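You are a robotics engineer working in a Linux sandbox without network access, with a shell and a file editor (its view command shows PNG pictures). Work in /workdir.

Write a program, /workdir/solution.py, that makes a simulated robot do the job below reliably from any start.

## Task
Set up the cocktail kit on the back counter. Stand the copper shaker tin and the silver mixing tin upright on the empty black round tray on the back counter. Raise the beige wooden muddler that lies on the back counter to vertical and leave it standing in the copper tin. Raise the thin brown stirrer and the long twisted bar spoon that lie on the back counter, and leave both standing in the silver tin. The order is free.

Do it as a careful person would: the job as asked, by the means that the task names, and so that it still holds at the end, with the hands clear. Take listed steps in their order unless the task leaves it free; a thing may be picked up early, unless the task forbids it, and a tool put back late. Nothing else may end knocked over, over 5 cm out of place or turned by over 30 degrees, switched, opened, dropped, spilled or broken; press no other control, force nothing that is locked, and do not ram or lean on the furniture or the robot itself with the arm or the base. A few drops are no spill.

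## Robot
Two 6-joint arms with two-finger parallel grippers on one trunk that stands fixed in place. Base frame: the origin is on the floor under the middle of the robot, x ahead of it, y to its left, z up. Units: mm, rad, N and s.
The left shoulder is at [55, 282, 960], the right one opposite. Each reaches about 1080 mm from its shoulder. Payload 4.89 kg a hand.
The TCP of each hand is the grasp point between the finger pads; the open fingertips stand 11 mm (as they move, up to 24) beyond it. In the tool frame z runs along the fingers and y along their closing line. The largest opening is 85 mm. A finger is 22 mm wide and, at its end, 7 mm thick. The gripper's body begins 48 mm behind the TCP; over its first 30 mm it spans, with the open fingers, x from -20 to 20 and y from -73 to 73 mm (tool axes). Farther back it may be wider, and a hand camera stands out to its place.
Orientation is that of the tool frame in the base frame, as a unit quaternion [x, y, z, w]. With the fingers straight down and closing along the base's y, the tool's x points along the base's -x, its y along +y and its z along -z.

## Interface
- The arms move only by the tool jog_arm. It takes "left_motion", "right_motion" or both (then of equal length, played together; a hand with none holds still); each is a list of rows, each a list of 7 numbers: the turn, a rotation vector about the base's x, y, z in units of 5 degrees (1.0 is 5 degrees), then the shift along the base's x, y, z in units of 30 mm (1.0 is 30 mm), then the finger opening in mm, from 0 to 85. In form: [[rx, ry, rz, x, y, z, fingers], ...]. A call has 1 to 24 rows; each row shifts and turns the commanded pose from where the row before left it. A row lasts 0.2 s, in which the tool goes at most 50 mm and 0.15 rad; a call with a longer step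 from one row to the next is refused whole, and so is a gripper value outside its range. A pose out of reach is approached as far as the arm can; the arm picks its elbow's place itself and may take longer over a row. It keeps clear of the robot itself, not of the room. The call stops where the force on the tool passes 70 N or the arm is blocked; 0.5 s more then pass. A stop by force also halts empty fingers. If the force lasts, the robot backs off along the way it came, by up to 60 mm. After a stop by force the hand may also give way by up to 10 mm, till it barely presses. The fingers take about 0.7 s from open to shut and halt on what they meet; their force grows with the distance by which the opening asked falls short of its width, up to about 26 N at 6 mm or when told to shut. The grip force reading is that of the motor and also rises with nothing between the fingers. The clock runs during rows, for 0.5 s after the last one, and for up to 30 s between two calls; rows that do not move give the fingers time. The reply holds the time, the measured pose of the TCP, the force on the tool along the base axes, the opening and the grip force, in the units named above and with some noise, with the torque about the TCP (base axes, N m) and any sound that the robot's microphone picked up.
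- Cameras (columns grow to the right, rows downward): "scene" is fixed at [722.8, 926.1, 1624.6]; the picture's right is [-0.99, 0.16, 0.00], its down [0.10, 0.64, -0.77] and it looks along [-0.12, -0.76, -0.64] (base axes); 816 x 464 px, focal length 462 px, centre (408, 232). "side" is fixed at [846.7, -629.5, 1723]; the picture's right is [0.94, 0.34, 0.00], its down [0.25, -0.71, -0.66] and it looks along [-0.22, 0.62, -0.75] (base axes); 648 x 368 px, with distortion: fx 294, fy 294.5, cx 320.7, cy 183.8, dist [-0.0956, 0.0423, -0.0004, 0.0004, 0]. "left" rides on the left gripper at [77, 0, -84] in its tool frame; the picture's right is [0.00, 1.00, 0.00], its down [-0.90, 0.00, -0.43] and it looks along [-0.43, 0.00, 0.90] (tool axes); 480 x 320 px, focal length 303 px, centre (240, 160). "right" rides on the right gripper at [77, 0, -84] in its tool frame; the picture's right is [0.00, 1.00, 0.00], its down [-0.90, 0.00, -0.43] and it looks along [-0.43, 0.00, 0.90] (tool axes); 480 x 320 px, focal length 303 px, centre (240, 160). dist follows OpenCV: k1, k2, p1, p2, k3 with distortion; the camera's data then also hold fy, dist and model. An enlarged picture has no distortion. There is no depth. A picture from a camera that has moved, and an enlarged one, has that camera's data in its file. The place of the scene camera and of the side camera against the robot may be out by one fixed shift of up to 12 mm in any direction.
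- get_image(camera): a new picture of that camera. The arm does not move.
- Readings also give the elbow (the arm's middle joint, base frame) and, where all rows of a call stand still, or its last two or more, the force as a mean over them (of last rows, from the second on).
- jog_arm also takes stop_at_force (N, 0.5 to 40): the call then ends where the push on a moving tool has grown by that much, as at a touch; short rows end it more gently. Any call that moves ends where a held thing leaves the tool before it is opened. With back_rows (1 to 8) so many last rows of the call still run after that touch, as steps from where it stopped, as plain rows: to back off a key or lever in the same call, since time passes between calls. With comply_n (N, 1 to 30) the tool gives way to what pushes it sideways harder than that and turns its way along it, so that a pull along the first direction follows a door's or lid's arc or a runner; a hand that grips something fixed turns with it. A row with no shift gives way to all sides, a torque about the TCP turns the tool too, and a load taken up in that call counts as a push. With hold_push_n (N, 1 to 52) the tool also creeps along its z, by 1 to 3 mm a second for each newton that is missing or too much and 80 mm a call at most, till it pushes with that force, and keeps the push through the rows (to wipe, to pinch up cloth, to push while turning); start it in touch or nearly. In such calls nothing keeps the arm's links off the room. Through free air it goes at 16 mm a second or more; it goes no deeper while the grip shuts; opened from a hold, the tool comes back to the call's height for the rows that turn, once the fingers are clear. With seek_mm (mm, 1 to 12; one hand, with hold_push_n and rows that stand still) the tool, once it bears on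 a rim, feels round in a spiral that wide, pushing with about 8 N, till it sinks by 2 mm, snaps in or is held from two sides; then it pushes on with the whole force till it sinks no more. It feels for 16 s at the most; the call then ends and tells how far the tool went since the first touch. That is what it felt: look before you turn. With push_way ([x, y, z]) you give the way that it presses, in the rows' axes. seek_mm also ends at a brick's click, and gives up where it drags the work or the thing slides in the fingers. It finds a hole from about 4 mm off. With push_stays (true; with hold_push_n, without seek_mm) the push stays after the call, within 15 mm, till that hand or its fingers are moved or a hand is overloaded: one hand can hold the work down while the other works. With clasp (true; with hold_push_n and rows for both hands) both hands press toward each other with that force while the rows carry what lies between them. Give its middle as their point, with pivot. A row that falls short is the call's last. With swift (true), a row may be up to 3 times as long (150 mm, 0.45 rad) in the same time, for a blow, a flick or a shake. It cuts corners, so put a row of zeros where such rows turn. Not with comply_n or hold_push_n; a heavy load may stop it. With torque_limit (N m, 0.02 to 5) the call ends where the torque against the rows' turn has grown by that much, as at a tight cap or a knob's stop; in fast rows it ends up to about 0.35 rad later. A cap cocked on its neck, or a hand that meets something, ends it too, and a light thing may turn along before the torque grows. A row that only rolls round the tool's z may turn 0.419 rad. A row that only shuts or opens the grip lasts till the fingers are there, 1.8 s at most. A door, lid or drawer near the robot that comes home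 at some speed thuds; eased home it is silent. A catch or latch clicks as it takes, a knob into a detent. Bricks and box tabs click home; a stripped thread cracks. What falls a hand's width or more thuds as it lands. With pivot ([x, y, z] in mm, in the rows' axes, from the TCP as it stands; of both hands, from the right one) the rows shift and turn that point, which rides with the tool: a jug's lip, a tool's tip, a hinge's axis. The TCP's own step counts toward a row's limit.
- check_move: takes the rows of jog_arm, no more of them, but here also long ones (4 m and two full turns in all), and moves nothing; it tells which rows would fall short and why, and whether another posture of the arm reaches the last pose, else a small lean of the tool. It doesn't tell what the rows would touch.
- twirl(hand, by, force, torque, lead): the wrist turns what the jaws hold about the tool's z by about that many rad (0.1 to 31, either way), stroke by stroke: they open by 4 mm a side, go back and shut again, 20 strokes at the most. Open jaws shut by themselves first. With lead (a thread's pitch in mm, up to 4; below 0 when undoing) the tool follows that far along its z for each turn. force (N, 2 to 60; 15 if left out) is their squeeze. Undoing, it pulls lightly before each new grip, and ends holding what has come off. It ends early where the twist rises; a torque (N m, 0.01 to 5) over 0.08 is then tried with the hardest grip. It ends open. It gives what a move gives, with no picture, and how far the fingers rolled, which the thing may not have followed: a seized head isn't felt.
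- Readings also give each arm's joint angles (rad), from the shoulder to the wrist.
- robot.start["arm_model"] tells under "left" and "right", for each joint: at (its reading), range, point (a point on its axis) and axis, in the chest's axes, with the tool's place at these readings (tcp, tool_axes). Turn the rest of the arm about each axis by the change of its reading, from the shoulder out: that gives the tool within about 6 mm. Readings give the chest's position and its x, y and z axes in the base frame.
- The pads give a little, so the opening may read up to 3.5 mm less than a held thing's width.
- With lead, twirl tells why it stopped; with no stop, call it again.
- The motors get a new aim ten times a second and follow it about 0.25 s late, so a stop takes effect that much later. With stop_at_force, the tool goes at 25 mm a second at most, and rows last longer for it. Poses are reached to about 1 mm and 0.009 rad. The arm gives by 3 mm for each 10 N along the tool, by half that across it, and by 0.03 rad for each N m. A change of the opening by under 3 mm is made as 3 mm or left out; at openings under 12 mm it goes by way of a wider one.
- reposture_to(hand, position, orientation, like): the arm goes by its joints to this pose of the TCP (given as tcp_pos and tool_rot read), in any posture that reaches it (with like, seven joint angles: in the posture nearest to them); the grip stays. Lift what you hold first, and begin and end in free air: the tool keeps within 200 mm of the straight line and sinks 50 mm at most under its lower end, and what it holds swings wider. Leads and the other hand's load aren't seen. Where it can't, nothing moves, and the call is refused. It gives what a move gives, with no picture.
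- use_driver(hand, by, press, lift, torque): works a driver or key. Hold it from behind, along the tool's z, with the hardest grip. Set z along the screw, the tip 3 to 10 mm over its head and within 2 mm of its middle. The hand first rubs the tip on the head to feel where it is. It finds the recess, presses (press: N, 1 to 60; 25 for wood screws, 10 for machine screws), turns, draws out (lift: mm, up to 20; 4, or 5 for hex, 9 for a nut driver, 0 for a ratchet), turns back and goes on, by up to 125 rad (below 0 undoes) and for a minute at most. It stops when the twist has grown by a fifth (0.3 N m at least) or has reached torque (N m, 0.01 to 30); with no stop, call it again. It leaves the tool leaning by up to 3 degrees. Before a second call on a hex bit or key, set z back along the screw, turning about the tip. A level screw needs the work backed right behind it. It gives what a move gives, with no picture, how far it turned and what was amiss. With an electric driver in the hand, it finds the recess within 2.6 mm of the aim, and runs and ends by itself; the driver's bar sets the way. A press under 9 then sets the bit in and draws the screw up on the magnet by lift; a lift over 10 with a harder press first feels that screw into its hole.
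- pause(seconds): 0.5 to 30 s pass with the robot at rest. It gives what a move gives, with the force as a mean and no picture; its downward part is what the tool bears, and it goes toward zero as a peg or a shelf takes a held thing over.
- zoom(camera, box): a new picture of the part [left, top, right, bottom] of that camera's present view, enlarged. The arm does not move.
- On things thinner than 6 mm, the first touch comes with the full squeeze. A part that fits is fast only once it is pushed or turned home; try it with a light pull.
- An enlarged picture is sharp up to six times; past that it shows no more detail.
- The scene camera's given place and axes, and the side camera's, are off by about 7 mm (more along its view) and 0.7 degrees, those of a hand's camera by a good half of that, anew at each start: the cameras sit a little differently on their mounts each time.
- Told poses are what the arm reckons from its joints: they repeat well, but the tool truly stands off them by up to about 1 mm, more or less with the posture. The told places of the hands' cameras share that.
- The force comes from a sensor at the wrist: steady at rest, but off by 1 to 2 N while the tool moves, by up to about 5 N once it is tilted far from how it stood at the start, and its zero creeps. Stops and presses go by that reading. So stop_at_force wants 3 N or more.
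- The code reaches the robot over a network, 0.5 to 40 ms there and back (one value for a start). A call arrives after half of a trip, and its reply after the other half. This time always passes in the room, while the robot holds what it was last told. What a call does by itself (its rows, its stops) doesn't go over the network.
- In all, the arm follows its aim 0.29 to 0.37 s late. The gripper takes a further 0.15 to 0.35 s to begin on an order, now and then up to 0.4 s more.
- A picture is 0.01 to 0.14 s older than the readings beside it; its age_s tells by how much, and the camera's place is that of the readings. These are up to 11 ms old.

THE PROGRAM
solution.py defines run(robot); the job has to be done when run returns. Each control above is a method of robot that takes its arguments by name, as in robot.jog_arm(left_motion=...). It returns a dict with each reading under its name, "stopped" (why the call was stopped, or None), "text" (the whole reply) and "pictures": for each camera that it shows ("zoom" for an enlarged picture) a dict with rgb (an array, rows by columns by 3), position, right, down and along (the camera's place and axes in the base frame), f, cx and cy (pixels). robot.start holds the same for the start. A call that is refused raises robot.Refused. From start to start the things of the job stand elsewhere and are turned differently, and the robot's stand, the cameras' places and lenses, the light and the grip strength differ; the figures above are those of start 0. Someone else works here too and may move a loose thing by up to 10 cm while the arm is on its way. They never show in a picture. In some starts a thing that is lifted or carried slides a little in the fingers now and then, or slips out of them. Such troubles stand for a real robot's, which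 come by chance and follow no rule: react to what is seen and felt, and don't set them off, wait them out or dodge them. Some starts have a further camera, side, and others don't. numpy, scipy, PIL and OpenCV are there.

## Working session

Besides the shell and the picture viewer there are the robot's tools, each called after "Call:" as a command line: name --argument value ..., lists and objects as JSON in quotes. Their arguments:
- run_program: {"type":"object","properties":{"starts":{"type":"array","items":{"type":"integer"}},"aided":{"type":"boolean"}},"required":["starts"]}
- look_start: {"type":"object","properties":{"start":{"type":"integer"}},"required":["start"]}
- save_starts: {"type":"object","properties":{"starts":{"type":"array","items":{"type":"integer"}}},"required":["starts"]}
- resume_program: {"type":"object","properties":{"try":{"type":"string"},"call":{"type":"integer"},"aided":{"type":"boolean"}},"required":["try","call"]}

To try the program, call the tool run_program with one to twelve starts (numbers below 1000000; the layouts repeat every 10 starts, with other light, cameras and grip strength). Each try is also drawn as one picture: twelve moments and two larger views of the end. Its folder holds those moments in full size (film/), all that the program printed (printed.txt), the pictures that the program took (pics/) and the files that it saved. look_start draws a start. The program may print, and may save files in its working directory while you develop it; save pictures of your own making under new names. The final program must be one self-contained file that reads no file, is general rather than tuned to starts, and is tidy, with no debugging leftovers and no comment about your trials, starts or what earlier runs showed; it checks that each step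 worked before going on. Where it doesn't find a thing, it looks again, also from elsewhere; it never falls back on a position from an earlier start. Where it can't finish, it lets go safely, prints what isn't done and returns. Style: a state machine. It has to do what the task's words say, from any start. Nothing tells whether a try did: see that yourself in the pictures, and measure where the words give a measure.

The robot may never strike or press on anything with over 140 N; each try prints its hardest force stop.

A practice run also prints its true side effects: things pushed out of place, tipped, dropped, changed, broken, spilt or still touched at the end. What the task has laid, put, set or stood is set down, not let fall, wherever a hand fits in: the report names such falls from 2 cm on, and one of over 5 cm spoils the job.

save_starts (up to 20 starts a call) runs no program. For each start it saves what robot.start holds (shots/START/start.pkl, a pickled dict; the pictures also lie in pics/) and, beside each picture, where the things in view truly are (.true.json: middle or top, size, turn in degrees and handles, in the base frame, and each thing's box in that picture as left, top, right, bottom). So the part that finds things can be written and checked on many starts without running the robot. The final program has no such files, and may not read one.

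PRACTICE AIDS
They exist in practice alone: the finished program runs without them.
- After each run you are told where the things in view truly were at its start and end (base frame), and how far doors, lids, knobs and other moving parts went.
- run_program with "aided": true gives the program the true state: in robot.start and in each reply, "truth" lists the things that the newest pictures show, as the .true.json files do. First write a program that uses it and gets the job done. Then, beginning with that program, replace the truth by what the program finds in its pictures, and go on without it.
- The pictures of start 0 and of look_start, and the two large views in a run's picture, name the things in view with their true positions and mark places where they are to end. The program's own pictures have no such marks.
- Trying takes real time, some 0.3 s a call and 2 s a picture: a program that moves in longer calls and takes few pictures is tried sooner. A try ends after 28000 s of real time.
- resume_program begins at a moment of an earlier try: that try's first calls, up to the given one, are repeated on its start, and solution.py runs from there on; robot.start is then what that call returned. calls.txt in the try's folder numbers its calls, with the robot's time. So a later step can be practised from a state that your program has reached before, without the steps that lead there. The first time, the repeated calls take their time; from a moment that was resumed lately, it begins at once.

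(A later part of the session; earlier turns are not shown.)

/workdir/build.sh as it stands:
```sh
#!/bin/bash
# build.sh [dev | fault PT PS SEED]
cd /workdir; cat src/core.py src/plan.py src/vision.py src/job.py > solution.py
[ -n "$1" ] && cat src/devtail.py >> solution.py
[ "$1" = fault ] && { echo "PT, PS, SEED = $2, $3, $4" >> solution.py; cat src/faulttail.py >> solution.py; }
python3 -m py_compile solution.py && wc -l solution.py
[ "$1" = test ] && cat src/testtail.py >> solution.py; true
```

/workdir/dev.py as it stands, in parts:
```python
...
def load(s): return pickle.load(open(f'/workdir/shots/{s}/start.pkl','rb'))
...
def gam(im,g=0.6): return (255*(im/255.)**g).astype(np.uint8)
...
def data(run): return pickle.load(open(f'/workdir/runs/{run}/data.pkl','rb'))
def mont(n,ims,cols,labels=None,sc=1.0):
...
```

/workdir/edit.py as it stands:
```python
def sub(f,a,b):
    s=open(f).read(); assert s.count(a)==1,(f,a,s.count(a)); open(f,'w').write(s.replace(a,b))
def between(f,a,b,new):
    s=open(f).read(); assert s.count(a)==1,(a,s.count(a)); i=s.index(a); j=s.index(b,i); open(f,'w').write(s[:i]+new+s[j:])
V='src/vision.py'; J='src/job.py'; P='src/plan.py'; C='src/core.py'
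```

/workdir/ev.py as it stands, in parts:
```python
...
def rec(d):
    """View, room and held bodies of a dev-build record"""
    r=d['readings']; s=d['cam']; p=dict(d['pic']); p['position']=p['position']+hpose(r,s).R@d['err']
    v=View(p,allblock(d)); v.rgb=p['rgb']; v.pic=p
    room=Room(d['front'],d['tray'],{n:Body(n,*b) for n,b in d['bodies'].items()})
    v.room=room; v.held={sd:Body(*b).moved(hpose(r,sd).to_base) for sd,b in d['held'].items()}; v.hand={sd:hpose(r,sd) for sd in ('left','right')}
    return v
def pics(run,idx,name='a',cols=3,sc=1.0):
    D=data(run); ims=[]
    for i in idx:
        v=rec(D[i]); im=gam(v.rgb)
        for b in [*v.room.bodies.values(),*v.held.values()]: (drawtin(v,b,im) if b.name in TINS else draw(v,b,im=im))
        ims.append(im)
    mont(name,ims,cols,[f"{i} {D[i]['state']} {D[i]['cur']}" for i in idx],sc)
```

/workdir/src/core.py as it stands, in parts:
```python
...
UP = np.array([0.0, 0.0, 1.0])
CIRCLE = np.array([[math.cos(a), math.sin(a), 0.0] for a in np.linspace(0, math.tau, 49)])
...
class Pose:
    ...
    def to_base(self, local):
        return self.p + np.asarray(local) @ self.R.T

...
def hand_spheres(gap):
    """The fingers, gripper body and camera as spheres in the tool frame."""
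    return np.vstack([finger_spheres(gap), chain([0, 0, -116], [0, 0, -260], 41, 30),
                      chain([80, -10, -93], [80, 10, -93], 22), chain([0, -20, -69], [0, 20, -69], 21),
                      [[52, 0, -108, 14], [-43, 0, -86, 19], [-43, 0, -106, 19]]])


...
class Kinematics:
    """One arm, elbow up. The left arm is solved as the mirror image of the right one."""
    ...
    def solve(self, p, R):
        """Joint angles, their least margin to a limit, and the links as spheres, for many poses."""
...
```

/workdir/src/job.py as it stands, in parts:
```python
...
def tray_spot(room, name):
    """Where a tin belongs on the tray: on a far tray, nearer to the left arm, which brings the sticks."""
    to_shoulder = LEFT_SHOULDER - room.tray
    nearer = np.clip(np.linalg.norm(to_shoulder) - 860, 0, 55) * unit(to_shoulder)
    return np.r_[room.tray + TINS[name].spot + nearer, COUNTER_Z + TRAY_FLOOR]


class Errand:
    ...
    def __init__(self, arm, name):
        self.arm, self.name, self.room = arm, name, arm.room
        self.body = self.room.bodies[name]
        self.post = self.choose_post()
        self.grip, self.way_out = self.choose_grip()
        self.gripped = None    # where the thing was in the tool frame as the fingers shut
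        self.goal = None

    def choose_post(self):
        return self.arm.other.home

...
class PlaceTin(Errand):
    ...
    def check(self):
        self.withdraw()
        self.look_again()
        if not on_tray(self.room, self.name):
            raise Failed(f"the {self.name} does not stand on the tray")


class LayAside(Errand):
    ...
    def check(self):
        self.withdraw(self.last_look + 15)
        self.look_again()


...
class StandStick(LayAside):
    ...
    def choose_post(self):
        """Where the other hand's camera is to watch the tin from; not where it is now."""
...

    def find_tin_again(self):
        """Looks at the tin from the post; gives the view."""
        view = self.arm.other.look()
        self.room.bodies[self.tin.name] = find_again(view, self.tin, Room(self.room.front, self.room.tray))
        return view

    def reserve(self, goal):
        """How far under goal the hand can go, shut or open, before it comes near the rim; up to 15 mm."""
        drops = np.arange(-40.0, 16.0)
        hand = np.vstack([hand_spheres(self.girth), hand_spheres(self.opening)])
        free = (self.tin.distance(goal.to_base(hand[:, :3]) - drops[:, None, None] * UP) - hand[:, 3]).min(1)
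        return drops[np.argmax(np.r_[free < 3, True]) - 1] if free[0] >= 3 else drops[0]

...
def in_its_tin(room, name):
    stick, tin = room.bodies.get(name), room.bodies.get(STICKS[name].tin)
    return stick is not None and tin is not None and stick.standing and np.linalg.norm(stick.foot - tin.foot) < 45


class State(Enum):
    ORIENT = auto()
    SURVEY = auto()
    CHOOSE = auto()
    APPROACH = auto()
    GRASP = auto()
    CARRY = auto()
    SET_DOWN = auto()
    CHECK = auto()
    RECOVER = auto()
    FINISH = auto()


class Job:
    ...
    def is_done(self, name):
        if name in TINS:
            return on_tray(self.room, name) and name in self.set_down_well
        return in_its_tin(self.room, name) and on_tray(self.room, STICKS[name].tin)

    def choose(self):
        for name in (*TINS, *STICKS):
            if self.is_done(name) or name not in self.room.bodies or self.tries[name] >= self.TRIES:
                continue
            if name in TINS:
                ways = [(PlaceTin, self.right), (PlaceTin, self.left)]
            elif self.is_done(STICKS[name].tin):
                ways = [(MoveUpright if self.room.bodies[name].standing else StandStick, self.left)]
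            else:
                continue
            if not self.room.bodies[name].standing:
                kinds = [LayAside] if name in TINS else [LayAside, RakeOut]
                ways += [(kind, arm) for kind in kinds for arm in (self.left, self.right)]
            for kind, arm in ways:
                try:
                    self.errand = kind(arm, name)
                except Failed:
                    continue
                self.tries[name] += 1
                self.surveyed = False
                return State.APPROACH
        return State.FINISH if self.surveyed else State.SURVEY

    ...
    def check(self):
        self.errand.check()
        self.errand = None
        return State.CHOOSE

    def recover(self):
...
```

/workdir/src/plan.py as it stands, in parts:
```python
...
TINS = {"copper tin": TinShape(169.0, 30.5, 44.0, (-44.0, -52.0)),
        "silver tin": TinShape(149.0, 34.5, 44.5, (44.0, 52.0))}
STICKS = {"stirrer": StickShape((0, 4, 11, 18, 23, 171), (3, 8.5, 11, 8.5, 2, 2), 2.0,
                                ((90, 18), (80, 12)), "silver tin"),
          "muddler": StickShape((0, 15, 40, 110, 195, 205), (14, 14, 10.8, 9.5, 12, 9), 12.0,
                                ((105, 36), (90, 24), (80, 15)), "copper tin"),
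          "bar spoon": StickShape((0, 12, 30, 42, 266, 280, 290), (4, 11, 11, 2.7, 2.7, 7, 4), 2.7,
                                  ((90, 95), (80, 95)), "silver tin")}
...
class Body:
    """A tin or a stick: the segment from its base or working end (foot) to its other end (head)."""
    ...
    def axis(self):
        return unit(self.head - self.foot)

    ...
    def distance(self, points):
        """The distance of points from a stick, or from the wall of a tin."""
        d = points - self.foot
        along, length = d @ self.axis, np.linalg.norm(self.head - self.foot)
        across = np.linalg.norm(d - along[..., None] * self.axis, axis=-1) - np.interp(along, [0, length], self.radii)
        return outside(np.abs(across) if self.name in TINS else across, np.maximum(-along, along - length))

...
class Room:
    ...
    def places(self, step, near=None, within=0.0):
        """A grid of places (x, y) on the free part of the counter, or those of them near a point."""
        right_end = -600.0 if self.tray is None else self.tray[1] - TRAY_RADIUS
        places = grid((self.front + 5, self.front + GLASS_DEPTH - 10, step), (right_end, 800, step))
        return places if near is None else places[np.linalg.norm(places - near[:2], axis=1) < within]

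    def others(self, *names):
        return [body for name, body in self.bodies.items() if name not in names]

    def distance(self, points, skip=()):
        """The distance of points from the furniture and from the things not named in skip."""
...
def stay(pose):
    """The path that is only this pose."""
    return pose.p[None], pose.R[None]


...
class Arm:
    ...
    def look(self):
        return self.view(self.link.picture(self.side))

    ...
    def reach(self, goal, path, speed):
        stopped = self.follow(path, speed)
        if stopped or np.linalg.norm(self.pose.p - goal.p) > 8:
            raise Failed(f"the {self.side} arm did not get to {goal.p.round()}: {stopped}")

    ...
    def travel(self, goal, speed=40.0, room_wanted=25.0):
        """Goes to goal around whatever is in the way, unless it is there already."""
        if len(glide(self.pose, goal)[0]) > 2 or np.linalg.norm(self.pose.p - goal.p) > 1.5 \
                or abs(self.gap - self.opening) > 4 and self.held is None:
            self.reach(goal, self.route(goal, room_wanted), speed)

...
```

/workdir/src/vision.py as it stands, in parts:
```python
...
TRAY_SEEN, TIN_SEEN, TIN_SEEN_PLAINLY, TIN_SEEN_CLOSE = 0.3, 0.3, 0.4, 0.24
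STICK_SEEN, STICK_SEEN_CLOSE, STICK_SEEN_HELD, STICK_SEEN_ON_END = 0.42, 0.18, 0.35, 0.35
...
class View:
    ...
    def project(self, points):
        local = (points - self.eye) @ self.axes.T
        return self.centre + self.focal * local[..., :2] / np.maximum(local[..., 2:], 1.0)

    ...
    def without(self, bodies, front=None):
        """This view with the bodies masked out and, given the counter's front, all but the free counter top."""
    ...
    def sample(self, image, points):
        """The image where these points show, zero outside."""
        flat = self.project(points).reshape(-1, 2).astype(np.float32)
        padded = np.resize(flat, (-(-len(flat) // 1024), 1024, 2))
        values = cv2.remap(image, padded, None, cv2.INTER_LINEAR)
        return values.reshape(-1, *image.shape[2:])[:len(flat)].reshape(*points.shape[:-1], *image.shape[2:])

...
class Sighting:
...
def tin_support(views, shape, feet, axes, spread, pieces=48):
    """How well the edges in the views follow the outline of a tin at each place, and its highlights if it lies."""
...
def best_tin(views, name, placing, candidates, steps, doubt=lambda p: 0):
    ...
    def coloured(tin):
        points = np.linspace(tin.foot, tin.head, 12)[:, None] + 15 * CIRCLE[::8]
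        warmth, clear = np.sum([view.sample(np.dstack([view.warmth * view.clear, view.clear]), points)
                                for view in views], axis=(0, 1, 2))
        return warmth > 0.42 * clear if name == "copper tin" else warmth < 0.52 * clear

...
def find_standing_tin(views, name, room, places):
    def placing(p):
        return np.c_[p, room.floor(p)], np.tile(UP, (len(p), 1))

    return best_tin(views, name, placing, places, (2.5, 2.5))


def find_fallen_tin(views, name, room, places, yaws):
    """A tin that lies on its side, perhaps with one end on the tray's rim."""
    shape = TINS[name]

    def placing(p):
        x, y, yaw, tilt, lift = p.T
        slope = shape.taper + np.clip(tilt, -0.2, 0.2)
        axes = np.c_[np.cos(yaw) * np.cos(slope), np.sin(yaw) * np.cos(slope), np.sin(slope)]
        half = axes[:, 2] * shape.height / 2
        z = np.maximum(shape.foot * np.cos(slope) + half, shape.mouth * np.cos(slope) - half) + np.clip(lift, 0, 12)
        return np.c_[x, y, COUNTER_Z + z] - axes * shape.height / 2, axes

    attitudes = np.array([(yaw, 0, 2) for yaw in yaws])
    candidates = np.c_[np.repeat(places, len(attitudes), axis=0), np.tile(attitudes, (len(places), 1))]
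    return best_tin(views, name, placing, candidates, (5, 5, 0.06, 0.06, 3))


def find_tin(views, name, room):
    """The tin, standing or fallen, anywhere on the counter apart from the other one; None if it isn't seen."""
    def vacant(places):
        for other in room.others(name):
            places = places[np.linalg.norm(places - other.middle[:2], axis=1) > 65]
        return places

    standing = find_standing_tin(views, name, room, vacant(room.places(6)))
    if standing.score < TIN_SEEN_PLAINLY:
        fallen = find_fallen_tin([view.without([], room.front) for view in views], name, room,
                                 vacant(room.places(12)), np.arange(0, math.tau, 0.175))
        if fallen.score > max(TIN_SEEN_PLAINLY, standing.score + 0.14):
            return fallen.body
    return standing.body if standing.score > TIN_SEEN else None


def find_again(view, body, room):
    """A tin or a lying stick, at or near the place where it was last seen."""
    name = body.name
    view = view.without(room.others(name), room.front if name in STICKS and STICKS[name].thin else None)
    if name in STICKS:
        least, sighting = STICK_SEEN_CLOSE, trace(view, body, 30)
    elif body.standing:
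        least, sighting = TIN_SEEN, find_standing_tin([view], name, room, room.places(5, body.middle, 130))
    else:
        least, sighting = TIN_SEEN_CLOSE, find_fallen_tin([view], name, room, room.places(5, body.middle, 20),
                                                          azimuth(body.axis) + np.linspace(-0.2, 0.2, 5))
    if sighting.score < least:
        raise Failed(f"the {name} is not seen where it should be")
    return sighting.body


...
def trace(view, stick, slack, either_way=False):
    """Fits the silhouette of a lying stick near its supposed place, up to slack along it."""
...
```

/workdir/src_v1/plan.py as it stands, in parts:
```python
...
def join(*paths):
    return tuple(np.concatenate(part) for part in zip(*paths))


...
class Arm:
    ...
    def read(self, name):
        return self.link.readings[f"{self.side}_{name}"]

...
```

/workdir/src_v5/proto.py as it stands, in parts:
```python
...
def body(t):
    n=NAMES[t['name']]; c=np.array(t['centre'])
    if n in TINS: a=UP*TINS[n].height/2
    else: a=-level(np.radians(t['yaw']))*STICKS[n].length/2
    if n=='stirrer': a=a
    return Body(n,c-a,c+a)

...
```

View /workdir/runs/020_start81/film.png

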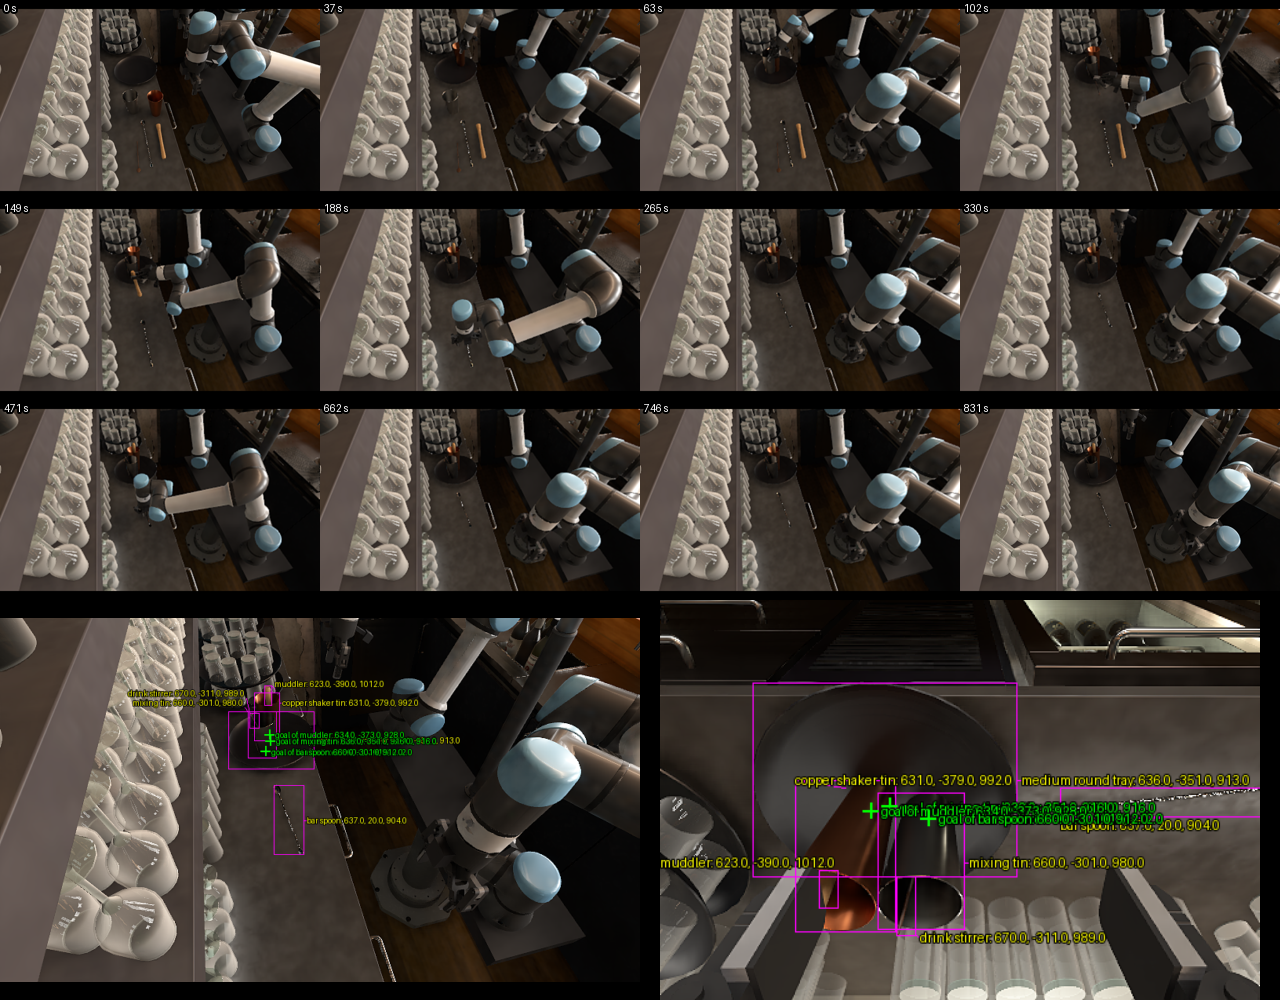

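```bash
cd /workdir && grep -v find_lying runs/020_start81/log.txt | cut -c1-135 | awk "/CARRY \('PlaceTin', 'copper/{s=1} /APPROACH \('StandStick', 'muddler'/{exit} s" | grep -v "gap 1[0-9]\.\|find_again" | sed -n 1,85p; sed -n 60,90p ev.py
```

```text
== CARRY ('PlaceTin', 'copper tin', 'right')
  26.4 r 4  [551.0, 108.1, 1090.3] F [-0.1, 0.3, -2.6] gap 7.3   
  pic 8 right
      find_held_tin 0.50/1.0 cop [566, 69, 931]->[565, 71, 1100] 0.4s
  30.4 r 12  [562.6, -107.4, 1119.2] F [0.3, 0.2, -2.1] gap 7.3   
  pic 9 right
      find_held_tin 0.53/1.0 cop [575, -145, 959]->[576, -145, 1128] 0.4s
  34.6 r 13  [573.4, -365.1, 1119.3] F [-0.1, 0.0, -1.0] gap 7.3   
  pic 10 right
      find_held_tin 0.55/1.0 cop [587, -403, 960]->[586, -403, 1129] 0.4s
      find_tray [ 630.5 -356.5]
== SET_DOWN ('PlaceTin', 'copper tin', 'right')
  37.4 r 6 feel [573.9, -364.8, 1076.3] F [-0.6, -0.4, -1.5] gap 7.3   
  40.6 r 20 feel [573.8, -364.6, 1064.0] F [0.0, 0.4, 0.2] gap 7.3 stopped in row 14 (right hand): the force on the tool changed by as 
  42.4 r 3  [573.8, -364.6, 1064.0] F [0.0, -0.2, 0.0] gap 36.3   
== CHECK ('PlaceTin', 'copper tin', 'right')
  44.9 r 9  [573.7, -364.9, 1154.1] F [-0.1, -0.5, -0.4] gap 36.3   
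  pic 11 right
      find_standing_tin 0.61/1.0 cop [586, -403, 905]->[586, -403, 1074] 0.1s
== CHOOSE None
== APPROACH ('PlaceTin', 'silver tin', 'right')
  48.6 r 13  [683.2, 60.4, 1127.0] F [-0.2, -1.0, -0.1] gap 85.1   
  pic 12 right
      find_standing_tin 0.54/1.0 sil [704, 15, 900]->[704, 15, 1049] 0.1s
  50.6 r 2  [686.4, 57.5, 1089.1] F [0.1, -0.3, 0.7] gap 35.6   
  pic 13 right
      find_standing_tin 0.54/1.0 sil [702, 15, 900]->[702, 15, 1049] 0.1s
== GRASP ('PlaceTin', 'silver tin', 'right')
  53.4 r 7 feel [686.8, 54.5, 1037.3] F [0.3, 0.1, 1.8] gap 35.6   
== CARRY ('PlaceTin', 'silver tin', 'right')
  pic 14 right
      find_held_tin 0.44/1.0 sil [704, 18, 929]->[699, 17, 1078] 0.4s
  pic 15 right
      find_held_tin 0.46/1.0 sil [688, -145, 961]->[683, -145, 1110] 0.4s
  pic 16 right
      find_held_tin 0.45/1.0 sil [690, -295, 960]->[688, -293, 1109] 0.4s
      find_tray None
== SET_DOWN ('PlaceTin', 'silver tin', 'right')
  pic 17 right
      find_held_tin 0.45/1.0 sil [676, -297, 921]->[677, -299, 1070] 0.4s
  72.8 r 3  [649.4, -267.6, 1045.8] F [0.1, -0.6, 0.7] gap 36.0   
== CHECK ('PlaceTin', 'silver tin', 'right')
  75.2 r 9  [648.6, -268.1, 1136.3] F [0.2, -0.3, -0.6] gap 36.0   
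  pic 18 right
      find_standing_tin 0.53/1.0 sil [660, -301, 905]->[660, -301, 1054] 0.1s
== CHOOSE None
== APPROACH ('StandStick', 'stirrer', 'left')
  78.3 r 12  [631.1, -467.5, 1308.7] F [-0.6, 0.8, 0.3] gap 85.1   
  82.0 l 15  [712.6, 255.6, 1013.8] F [0.1, -0.3, 0.3] gap 85.1   
  pic 19 left
  83.6 l 5  [715.0, 256.0, 963.6] F [0.3, -0.1, 0.1] gap 25.7   
  pic 20 left
== GRASP ('StandStick', 'stirrer', 'left')
  85.6 l 5 feel [715.2, 256.0, 930.5] F [0.0, -0.3, 0.4] gap 25.7   
  87.9 l 9 feel [715.1, 256.0, 924.5] F [0.5, -0.1, 1.0] gap 25.7 stopped in row 9 (left hand): the force on the tool changed by as muc
  92.8 l 3  [714.9, 255.9, 924.9] F [-0.2, -0.2, 0.3] gap 9.9   
  94.3 l 3  [715.1, 255.9, 924.8] F [0.9, 0.1, 2.4] gap 5.3 stopped in row 3 (left hand): the held thing left the tool; the commanded p
  96.1 l 3  [715.0, 255.8, 924.8] F [0.2, -0.2, 0.0] gap 4.0   
== CARRY ('StandStick', 'stirrer', 'left')
  97.7 l 5  [715.5, 255.8, 969.5] F [0.0, 0.0, -0.9] gap 4.0   
  102.5 l 19  [641.2, -54.4, 1104.7] F [-0.3, -0.9, -1.0] gap 4.0   
  104.7 l 8  [641.1, -54.7, 1263.7] F [-0.2, -1.1, -1.3] gap 4.0   
  107.5 l 11  [664.7, -302.4, 1263.1] F [0.0, -0.6, -1.1] gap 4.0   
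  pic 21 right
      find_standing_tin 0.44/1.0 sil [659, -305, 905]->[659, -305, 1054] 0.1s
      find_held_stick 0.71/1.0 sti [639, -290, 1111]->[689, -316, 1272] 0.1s
== SET_DOWN ('StandStick', 'stirrer', 'left')
  108.9 l 1  [658.1, -304.6, 1265.3] F [-0.5, -0.9, -1.3] gap 4.0   
  116.6 l 22 feel [658.1, -304.5, 1092.3] F [0.2, -0.9, -0.5] gap 4.0   
  121.6 l 22 feel [657.9, -304.6, 1065.5] F [0.4, -1.0, -1.1] gap 4.0   
  123.3 l 3  [657.9, -304.6, 1065.5] F [0.2, -1.1, -0.9] gap 26.1   
== CHECK ('StandStick', 'stirrer', 'left')
  126.1 l 11  [548.1, -245.0, 1100.9] F [0.3, -0.8, -1.0] gap 26.1   
  pic 22 right
      find_standing_tin 0.44/1.0 sil [659, -304, 905]->[659, -304, 1054] 0.1s
      find_stick_in_tin 0.57/1.0 sti [628, -291, 908]->[702, -318, 1060] 0.1s
== CHOOSE None
        v=rec(D[i]); im=gam(v.rgb)
        for b in [*v.room.bodies.values(),*v.held.values()]: (drawtin(v,b,im) if b.name in TINS else draw(v,b,im=im))
        ims.append(im)
    mont(name,ims,cols,[f"{i} {D[i]['state']} {D[i]['cur']}" for i in idx],sc)
```

```bash
cd /workdir && sed -n '/pic 14 right/,/pic 18 right/p' runs/020_start81/log.txt | cut -c1-150; python3 -c "
from ev import *
import inspect
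pics('020_start81',[11,16,17,18,21,22,25,27,30],sc=0.9)
" 2>&1 | tail -3; grep -n "def data" -A3 dev.py ev.py | head
```

```text
  pic 14 right
      find_held_tin 0.44/1.0 sil [704, 18, 929]->[699, 17, 1078] 0.4s
  59.6 r 9  [673.4, -107.9, 1099.9] F [0.0, -0.3, -1.6] gap 10.6   
  pic 15 right
      find_held_tin 0.46/1.0 sil [688, -145, 961]->[683, -145, 1110] 0.4s
  62.8 r 9  [662.4, -262.4, 1100.1] F [0.3, 0.5, -2.3] gap 10.6   
  pic 16 right
      find_held_tin 0.45/1.0 sil [690, -295, 960]->[688, -293, 1109] 0.4s
      find_tray None
== SET_DOWN ('PlaceTin', 'silver tin', 'right')
  64.1 r 1  [649.2, -267.8, 1099.9] F [0.3, 0.2, -2.4] gap 10.6   
  66.5 r 6 feel [649.5, -267.8, 1061.4] F [0.2, 0.5, -2.0] gap 10.6 stopped in row 6 (right hand): the force on the tool changed by as much as was ask
  pic 17 right
      find_held_tin 0.45/1.0 sil [676, -297, 921]->[677, -299, 1070] 0.4s
  67.8 r 1 feel [649.2, -267.8, 1058.0] F [0.2, 0.1, -1.6] gap 10.6   
  70.9 r 21 feel [649.4, -267.5, 1045.8] F [0.3, 0.1, 0.6] gap 10.6 stopped in row 13 (right hand): the force on the tool changed by as much as was as
  72.8 r 3  [649.4, -267.6, 1045.8] F [0.1, -0.6, 0.7] gap 36.0   
== CHECK ('PlaceTin', 'silver tin', 'right')
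  75.2 r 9  [648.6, -268.1, 1136.3] F [0.2, -0.3, -0.6] gap 36.0   
  pic 18 right
dev.py:39:def data(run): return pickle.load(open(f'/workdir/runs/{run}/data.pkl','rb'))
dev.py-40-def mont(n,ims,cols,labels=None,sc=1.0):
dev.py-41-    ims=[cv2.resize(i,None,fx=sc,fy=sc,interpolation=cv2.INTER_AREA) if sc!=1 else i.copy() for i in ims]
dev.py-42-    H=max(i.shape[0] for i in ims);W=max(i.shape[1] for i in ims)
```

View /workdir/v/a.png

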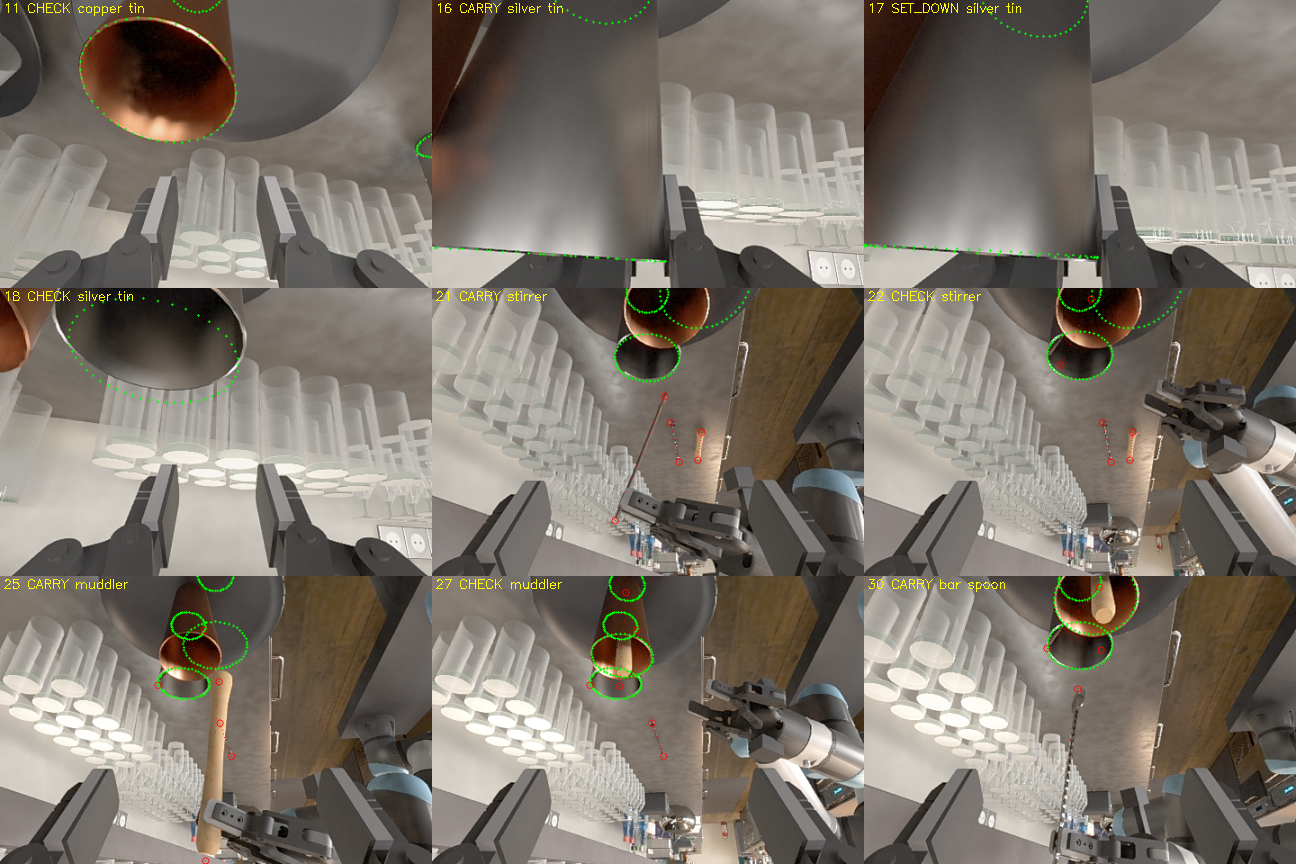

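```bash
cd /workdir && cat > t41.py <<'E'
from ev import *
D=data('020_start81'); old=Body('copper tin',np.array([586,-403,905.]),np.array([586,-403,1074.])); new=Body('copper tin',np.array([634,-373,905.]),np.array([634,-373,1074.]))
S=load(1); ims=[]
K=Kinematics('right',S)
for i in range(11,19):
    v=rec(D[i]); P=v.hand['right']; _,_,links,rad=K.solve(*stay(P)); h=hand_spheres(D[i]['readings']['right_finger_gap'])
    print(i,P.p.round(),'tool z',P.R[:,2].round(2),'links->old %.0f hand->old %.0f hand->new %.0f'%((old.distance(links[0])-rad).min(),(old.distance(P.to_base(h[:,:3]))-h[:,3]).min(),(new.distance(P.to_base(h[:,:3]))-h[:,3]).min()))
    if i>=15:
        im=gam(v.rgb)
        for b,c in((old,(0,255,0)),(new,(0,200,255))):
            for t in np.linspace(0,1,6):
                for p in b.foot+t*(b.head-b.foot)+CIRCLE*(30.5+13.5*t):
                    if (p-v.eye)@v.axes[2]>10: cv2.circle(im,tuple(np.clip(v.project(p),-99,999).round().astype(int).tolist()),1,c,-1)
        ims.append(im)
mont('a',ims,2,list(map(str,range(15,19))),1.0)
E
python3 t41.py
```

```text
11 [ 574. -365. 1154.] tool z [ 0.43  0.05 -0.9 ] links->old 242 hand->old 56 hand->new 58
12 [ 683.   60. 1127.] tool z [ 0.69  0.17 -0.71] links->old 201 hand->old 358 hand->new 327
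13 [ 686.   58. 1089.] tool z [ 0.69  0.17 -0.71] links->old 178 hand->old 350 hand->new 318
14 [ 687.   54. 1069.] tool z [ 0.69  0.16 -0.7 ] links->old 166 hand->old 347 hand->new 314
15 [ 673. -108. 1100.] tool z [ 0.67  0.16 -0.72] links->old 96 hand->old 189 hand->new 166
16 [ 662. -262. 1100.] tool z [ 0.67  0.16 -0.72] links->old 107 hand->old 50 hand->new 49
17 [ 650. -268. 1061.] tool z [ 0.66  0.16 -0.73] links->old 94 hand->old 40 hand->new 16
18 [ 649. -268. 1136.] tool z [ 0.66  0.15 -0.73] links->old 147 hand->old 77 hand->new 60
```

View /workdir/v/a.png

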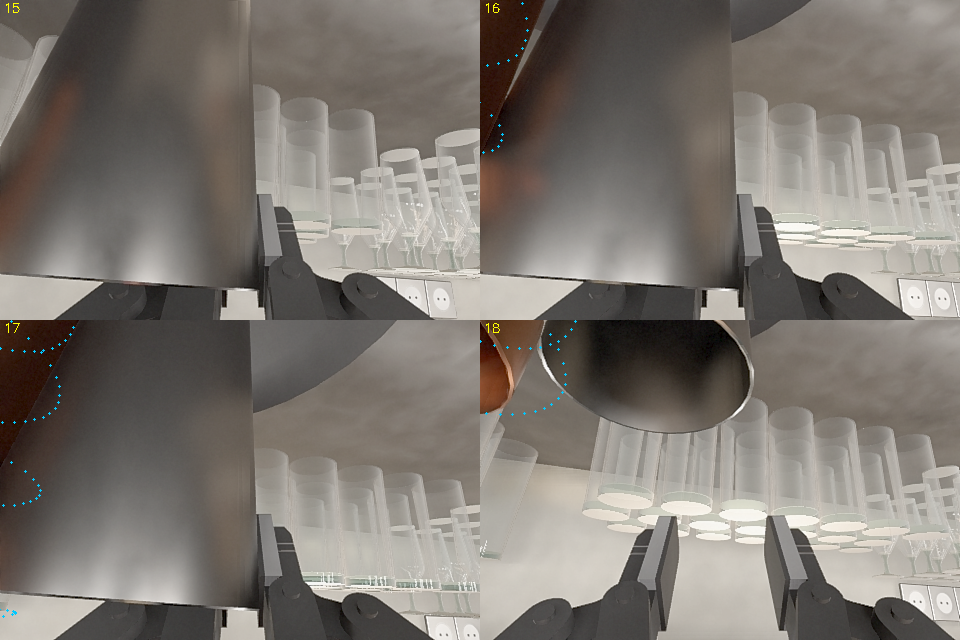

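```bash
cd /workdir && cp -r src src_v6 && python3 - <<'E'
from edit import *
between(V,'''    name = body.name
    view = view.without(room.others(name), room.front if name in STICKS''','''    else:
        least, sighting = TIN_SEEN_CLOSE''','''    name = body.name
    whole, view = view, view.without(room.others(name), room.front if name in STICKS and STICKS[name].thin else None)
    if name in STICKS:
        least, sighting = STICK_SEEN_CLOSE, trace(view, body, 30)
    elif body.standing:
        sightings = [find_standing_tin([one], name, room, room.places(5, body.middle, 130)) for one in (whole, view)]
        least, sighting = TIN_SEEN, max(sightings, key=lambda sighting: sighting.score)
''')
between(J,'''    def find_tin_again(self):''','''    def reserve(self, goal):''','''    def change_post(self):
        self.post = self.choose_post()
        self.arm.other.travel(self.post)

    def find_tin_again(self):
        """Looks at the tin from the post or, if it is not seen from there, from another one; gives the view."""
        view = self.arm.other.look()
        try:
            tin = find_again(view, self.tin, self.room)
        except Failed:
            self.change_post()
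            view = self.arm.other.look()
            tin = find_again(view, self.tin, self.room)
        self.room.bodies[tin.name] = tin
        return view

''')
sub(J,'''                self.post = self.choose_post()
                arm.other.travel(self.post)
                continue
''','''                self.change_post()
                continue
''')
sub(J,'''class State(Enum):''','''def in_the_way(room, name):
    """Whether this is an empty tin that stands too near the place of the other one."""
    return (name in TINS and not any(in_its_tin(room, stick) for stick in STICKS if STICKS[stick].tin == name)
            and any(np.linalg.norm(room.bodies[name].foot - tray_spot(room, other)) < 105
                    for other in TINS if other != name))


class State(Enum):''')
sub(J,'''            if self.is_done(name) or name not in self.room.bodies or self.tries[name] >= self.TRIES:
                continue
''','''            if name not in self.room.bodies or self.tries[name] >= self.TRIES:
                continue
            if self.is_done(name) and not in_the_way(self.room, name):
                continue
''')
sub(J,'''        self.errand.check()
        self.errand = None
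        return State.CHOOSE
''','''        self.errand.check()
        name, self.errand = self.errand.name, None
        return State.SURVEY if name in TINS and all(map(self.is_done, TINS)) else State.CHOOSE
''')
s=open(V).read()
s=s.replace("def find_fallen_tin(views, name, room, places, yaws):","def find_fallen_tin(views, name, places, yaws):")
s=s.replace('''        fallen = find_fallen_tin([view.without([], room.front) for view in views], name, room,
                                 vacant(room.places(12)), np.arange(0, math.tau, 0.175))''','''        fallen = find_fallen_tin([view.without([], room.front) for view in views], name, vacant(room.places(12)),
                                 np.arange(0, math.tau, 0.175))''')
s=s.replace("find_fallen_tin([view], name, room, room.places(5, body.middle, 20),","find_fallen_tin([view], name, room.places(5, body.middle, 20),")
open(V,'w').write(s)
E
grep -n "find_fallen_tin" src/vision.py
cat > t42.py <<'E'
# find_again on standing tins: masked vs whole, all recorded looks of some runs
from ev import *
import glob
for run in sys.argv[1:]:
    D=data(run); out=[]
    for i,d in enumerate(D):
        if d['cur'] in STICKS and d['state'] in('CARRY','CHECK') and d['cam']=='right':
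            v=rec(d); n=STICKS[d['cur']].tin; b=v.room.bodies[n]; pl=v.room.places(5,b.middle,130)
            a,m=[find_standing_tin([x],n,v.room,pl) for x in (v,v.without(v.room.others(n)))]
            f=lambda s:'%.2f%s'%(s.score,'' if s.body is None else (s.body.foot-b.foot)[:2].round().astype(int).tolist())
            out.append(f'{i}{n[0]}:{f(a)}|{f(m)}')
    print(run,' '.join(out[:9]).replace(', ',','),flush=True)
E
python3 t42.py 020_start81 020_start88 020_start91 020_start86 018_start61 019_start72
```

```text
254:def find_fallen_tin(views, name, places, yaws):
280:        fallen = find_fallen_tin([view.without([], room.front) for view in views], name, vacant(room.places(12)),
297:        least, sighting = TIN_SEEN_CLOSE, find_fallen_tin([view], name, room.places(5, body.middle, 20),
020_start81 21s:0.44[-2,-4]|0.48[-1,-3] 22s:0.44[0,1]|0.49[1,1] 25c:0.43[37,9]|0.44[40,14] 26c:0.44[2,5]|0.43[4,7] 27c:0.53[4,3]|0.49[4,4] 30s:0.19[17,-77]|0.35[0,-2] 37s:0.19[-87,6]|0.46[2,-4] 44s:0.17[28,-89]|0.44[2,-5] 51s:0.19[40,-124]|0.45[2,-4]
020_start88 24s:0.57[0,1]|0.57[0,1] 25s:0.56[1,-1]|0.54[1,-1] 28c:0.58[3,4]|0.52[3,4] 29c:0.53[1,-1]|0.48[0,-1] 32s:0.56[1,2]|0.50[0,1] 33s:0.55[-1,-1]|0.48[-2,-3]
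020_start91 20s:0.57[-2,2]|0.56[-2,3] 21s:0.56[0,0]|0.52[1,1] 30c:0.59[-2,4]|0.53[-2,4] 31c:0.53[0,-1]|0.46[-1,0] 34s:0.56[-2,2]|0.51[-3,2] 35s:0.54[0,0]|0.50[-2,-1]
020_start86 20s:0.56[0,4]|0.56[0,4] 21s:0.55[0,0]|0.51[-1,-1] 24c:0.56[-2,5]|0.51[-2,5] 25c:0.49[3,-4]|0.46[2,-3] 28s:0.50[0,-1]|0.50[0,0] 29s:0.48[0,0]|0.46[0,0]
018_start61 20s:0.49[-4,-1]|0.56[-4,-1] 21s:0.46[0,0]|0.51[1,0] 24c:0.58[-2,1]|0.50[-3,1] 25c:0.54[-1,0]|0.46[-1,1] 28s:0.48[1,1]|0.51[0,1] 29s:0.47[0,-1]|0.48[0,-1]
019_start72 20s:0.55[0,-3]|0.54[1,-3] 21s:0.55[0,1]|0.54[1,2] 28c:0.57[2,3]|0.50[2,2] 29c:0.51[0,-1]|0.48[0,-1] 32s:0.54[-2,-2]|0.46[-2,-2] 33s:0.56[0,-1]|0.48[0,-1] 34s:0.54[0,0]|0.48[0,0]
```

```bash
cd /workdir && grep -B7 "FAILED" runs/020_start88/log.txt | cut -c1-130; python3 - <<'E'
from ev import *
import re
L=open('runs/020_start88/log.txt').read(); i=int(re.findall(r'pic (\d+)',L[:L.index('FAILED')])[-1])
D=data('020_start88'); v=rec(D[i]); b=v.room.bodies['copper tin']
pts=np.linspace(b.foot,b.head,12)[:,None]+15*CIRCLE[::8]
w,c=v.sample(np.dstack([v.warmth*v.clear,v.clear]),pts).sum((0,1)); print(i,w/c,c, tin_support([v],TINS[b.name],b.foot[None],UP[None],0))
pics('020_start88',[i-1,i],cols=2)
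E
(python3 mock2.py 0 1 2 3 4 5 6 7 8 9 | grep -v "set up" > /tmp/m.txt & timeout 500 python3 fuzz.py tray 0 30 > /tmp/f.txt; wait); cat /tmp/m.txt; cut -c1-230 /tmp/f.txt
```

```text
  36.4 r 6 feel [652.0, -288.6, 1075.0] F [-1.1, 0.4, -1.1] gap 9.1   
  39.4 r 20 feel [651.8, -288.2, 1064.7] F [-0.7, 0.2, -1.1] gap 9.1 stopped in row 12 (right hand): the force on the tool changed
  41.2 r 3  [651.8, -288.3, 1064.7] F [-0.8, 0.5, 1.0] gap 36.5   
== CHECK ('PlaceTin', 'copper tin', 'right')
  43.7 r 9  [651.8, -288.3, 1155.2] F [-0.9, 0.6, 0.1] gap 36.5   
  pic 11 right
      find_standing_tin 0.00/1.0 None 0.0s
FAILED the copper tin is not seen where it should be
11 0.4106853 34.0 [0.54711147]
   start 0: clock 204 calls 91 pics 36 worst 3 real 11 cop@0 sil@0 sti@3 mud@2 bar@-0
   start 1: clock 205 calls 91 pics 36 worst 3 real 9 cop@0 sil@0 sti@3 mud@6 bar@0
   start 2: clock 203 calls 92 pics 36 worst 3 real 9 cop@0 sil@-0 sti@3 mud@2 bar@0
   start 3: clock 201 calls 92 pics 37 worst 3 real 9 cop@0 sil@-0 sti@10 mud@2 bar@0
   start 4: clock 205 calls 92 pics 36 worst 3 real 8 cop@0 sil@0 sti@3 mud@2 bar@-0
   start 5: clock 203 calls 93 pics 37 worst 3 real 11 cop@0 sil@0 sti@3 mud@8 bar@0
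   start 6: clock 198 calls 91 pics 36 worst 3 real 8 cop@-0 sil@-0 sti@8 mud@4 bar@0
   start 7: clock 202 calls 92 pics 37 worst 3 real 9 cop@0 sil@0 sti@10 mud@2 bar@0
   start 8: clock 206 calls 94 pics 37 worst 3 real 10 cop@0 sil@0 sti@5 mud@4 bar@-0
   start 9: clock 200 calls 91 pics 36 worst 3 real 8 cop@-0 sil@0 sti@3 mud@2 bar@0
1 sil depth 180 y -299 fromtray [44. 52.] yaw 0.00 | CARRY: there is no room to put the muddler into the copper tin 9 Not done: muddler. worst 3 sti@3 mud@-0 mud@-0 mud@-0 mud@-0 mud@-0 mud@-0
21 sil depth 180 y -299 fromtray [44. 52.] yaw 0.00 | CARRY: there is no room to put the muddler into the copper tin 9 Not done: muddler. worst 3 sti@3 mud@-0 mud@-0 mud@-0 mud@-0 mud@-0 mud@-0
tray failed 2 of 30
```

View /workdir/v/a.png

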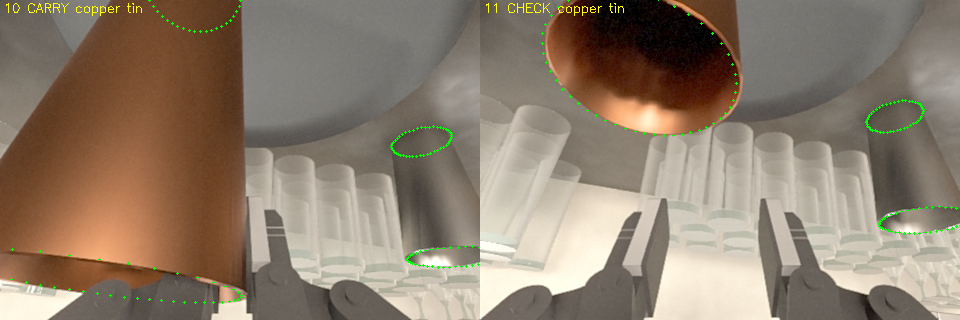

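```bash
cd /workdir && python3 - <<'E'
from edit import *
between(J,'''def in_the_way(room, name):''','''class State(Enum):''','''def has_strayed(room, name):
    """Whether this is an empty tin that stands well off its spot, where it may be in the way or out of reach."""
    return (name in TINS and not any(in_its_tin(room, stick) for stick in STICKS if STICKS[stick].tin == name)
            and np.linalg.norm(room.bodies[name].foot - tray_spot(room, name)) > 35)


''')
sub(J,"not in_the_way(self.room, name)","not has_strayed(self.room, name)")
E
cat > t43.py <<'E'
from ev import *
import glob,collections
R=collections.defaultdict(list)
for run in sorted(glob.glob('runs/0[12][089]_*/data.pkl'))[-36:]:
    run=run.split('/')[1]
    for i,d in enumerate(data(run)):
        if d['cur'] is None: continue
        n=d['cur'] if d['cur'] in TINS else STICKS[d['cur']].tin
        if d['cur'] in STICKS and not(d['cam']=='right' and d['state'] in('CARRY','CHECK')): continue
        v=rec(d); b=v.room.bodies.get(n) or v.held.get(d['cam'])
        if b is None or tin_support([v],TINS[n],b.foot[None],b.axis[None],2)[0]<0.15: continue
        im=np.dstack([v.warmth*v.clear,v.clear])
        for r in (15,28):
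            w,c=v.sample(im,np.linspace(b.foot,b.head,12)[:,None]+r*CIRCLE[::8]).sum((0,1))
            R[n,r].append((round(float(w/(c+1e-6)),2),f'{run[9:]}/{i}'))
for (n,r),l in R.items(): print(n,r,len(l),sorted(l,reverse=n[0]=='s')[:7])
E
(python3 t43.py > /tmp/m.txt & timeout 550 python3 fuzz.py tray 0 30 > /tmp/f.txt; wait); cat /tmp/m.txt; cut -c1-230 /tmp/f.txt
```

```text
copper tin 15 290 [(0.41, '88/11'), (0.45, '83/11'), (0.47, '58/11'), (0.49, '72/11'), (0.51, '65/21'), (0.52, '85/11'), (0.55, '80/11')]
copper tin 28 290 [(0.47, '88/11'), (0.52, '83/11'), (0.54, '65/21'), (0.54, '72/11'), (0.56, '85/11'), (0.56, '89/11'), (0.6, '64/11')]
silver tin 15 368 [(0.82, '81/72'), (0.82, '81/58'), (0.81, '81/44'), (0.8, '81/65'), (0.78, '81/51'), (0.78, '81/30'), (0.76, '81/37')]
silver tin 28 368 [(0.76, '81/44'), (0.76, '81/30'), (0.75, '81/58'), (0.74, '81/72'), (0.74, '81/51'), (0.72, '81/65'), (0.72, '81/37')]
tray failed 0 of 30
```

```bash
cd /workdir && python3 - <<'E'
from edit import *
sub(V,"[:, None] + 15 * CIRCLE[::8]","[:, None] + 28 * CIRCLE[::8]")
E
./build.sh dev
```

```text
1813 solution.py
```

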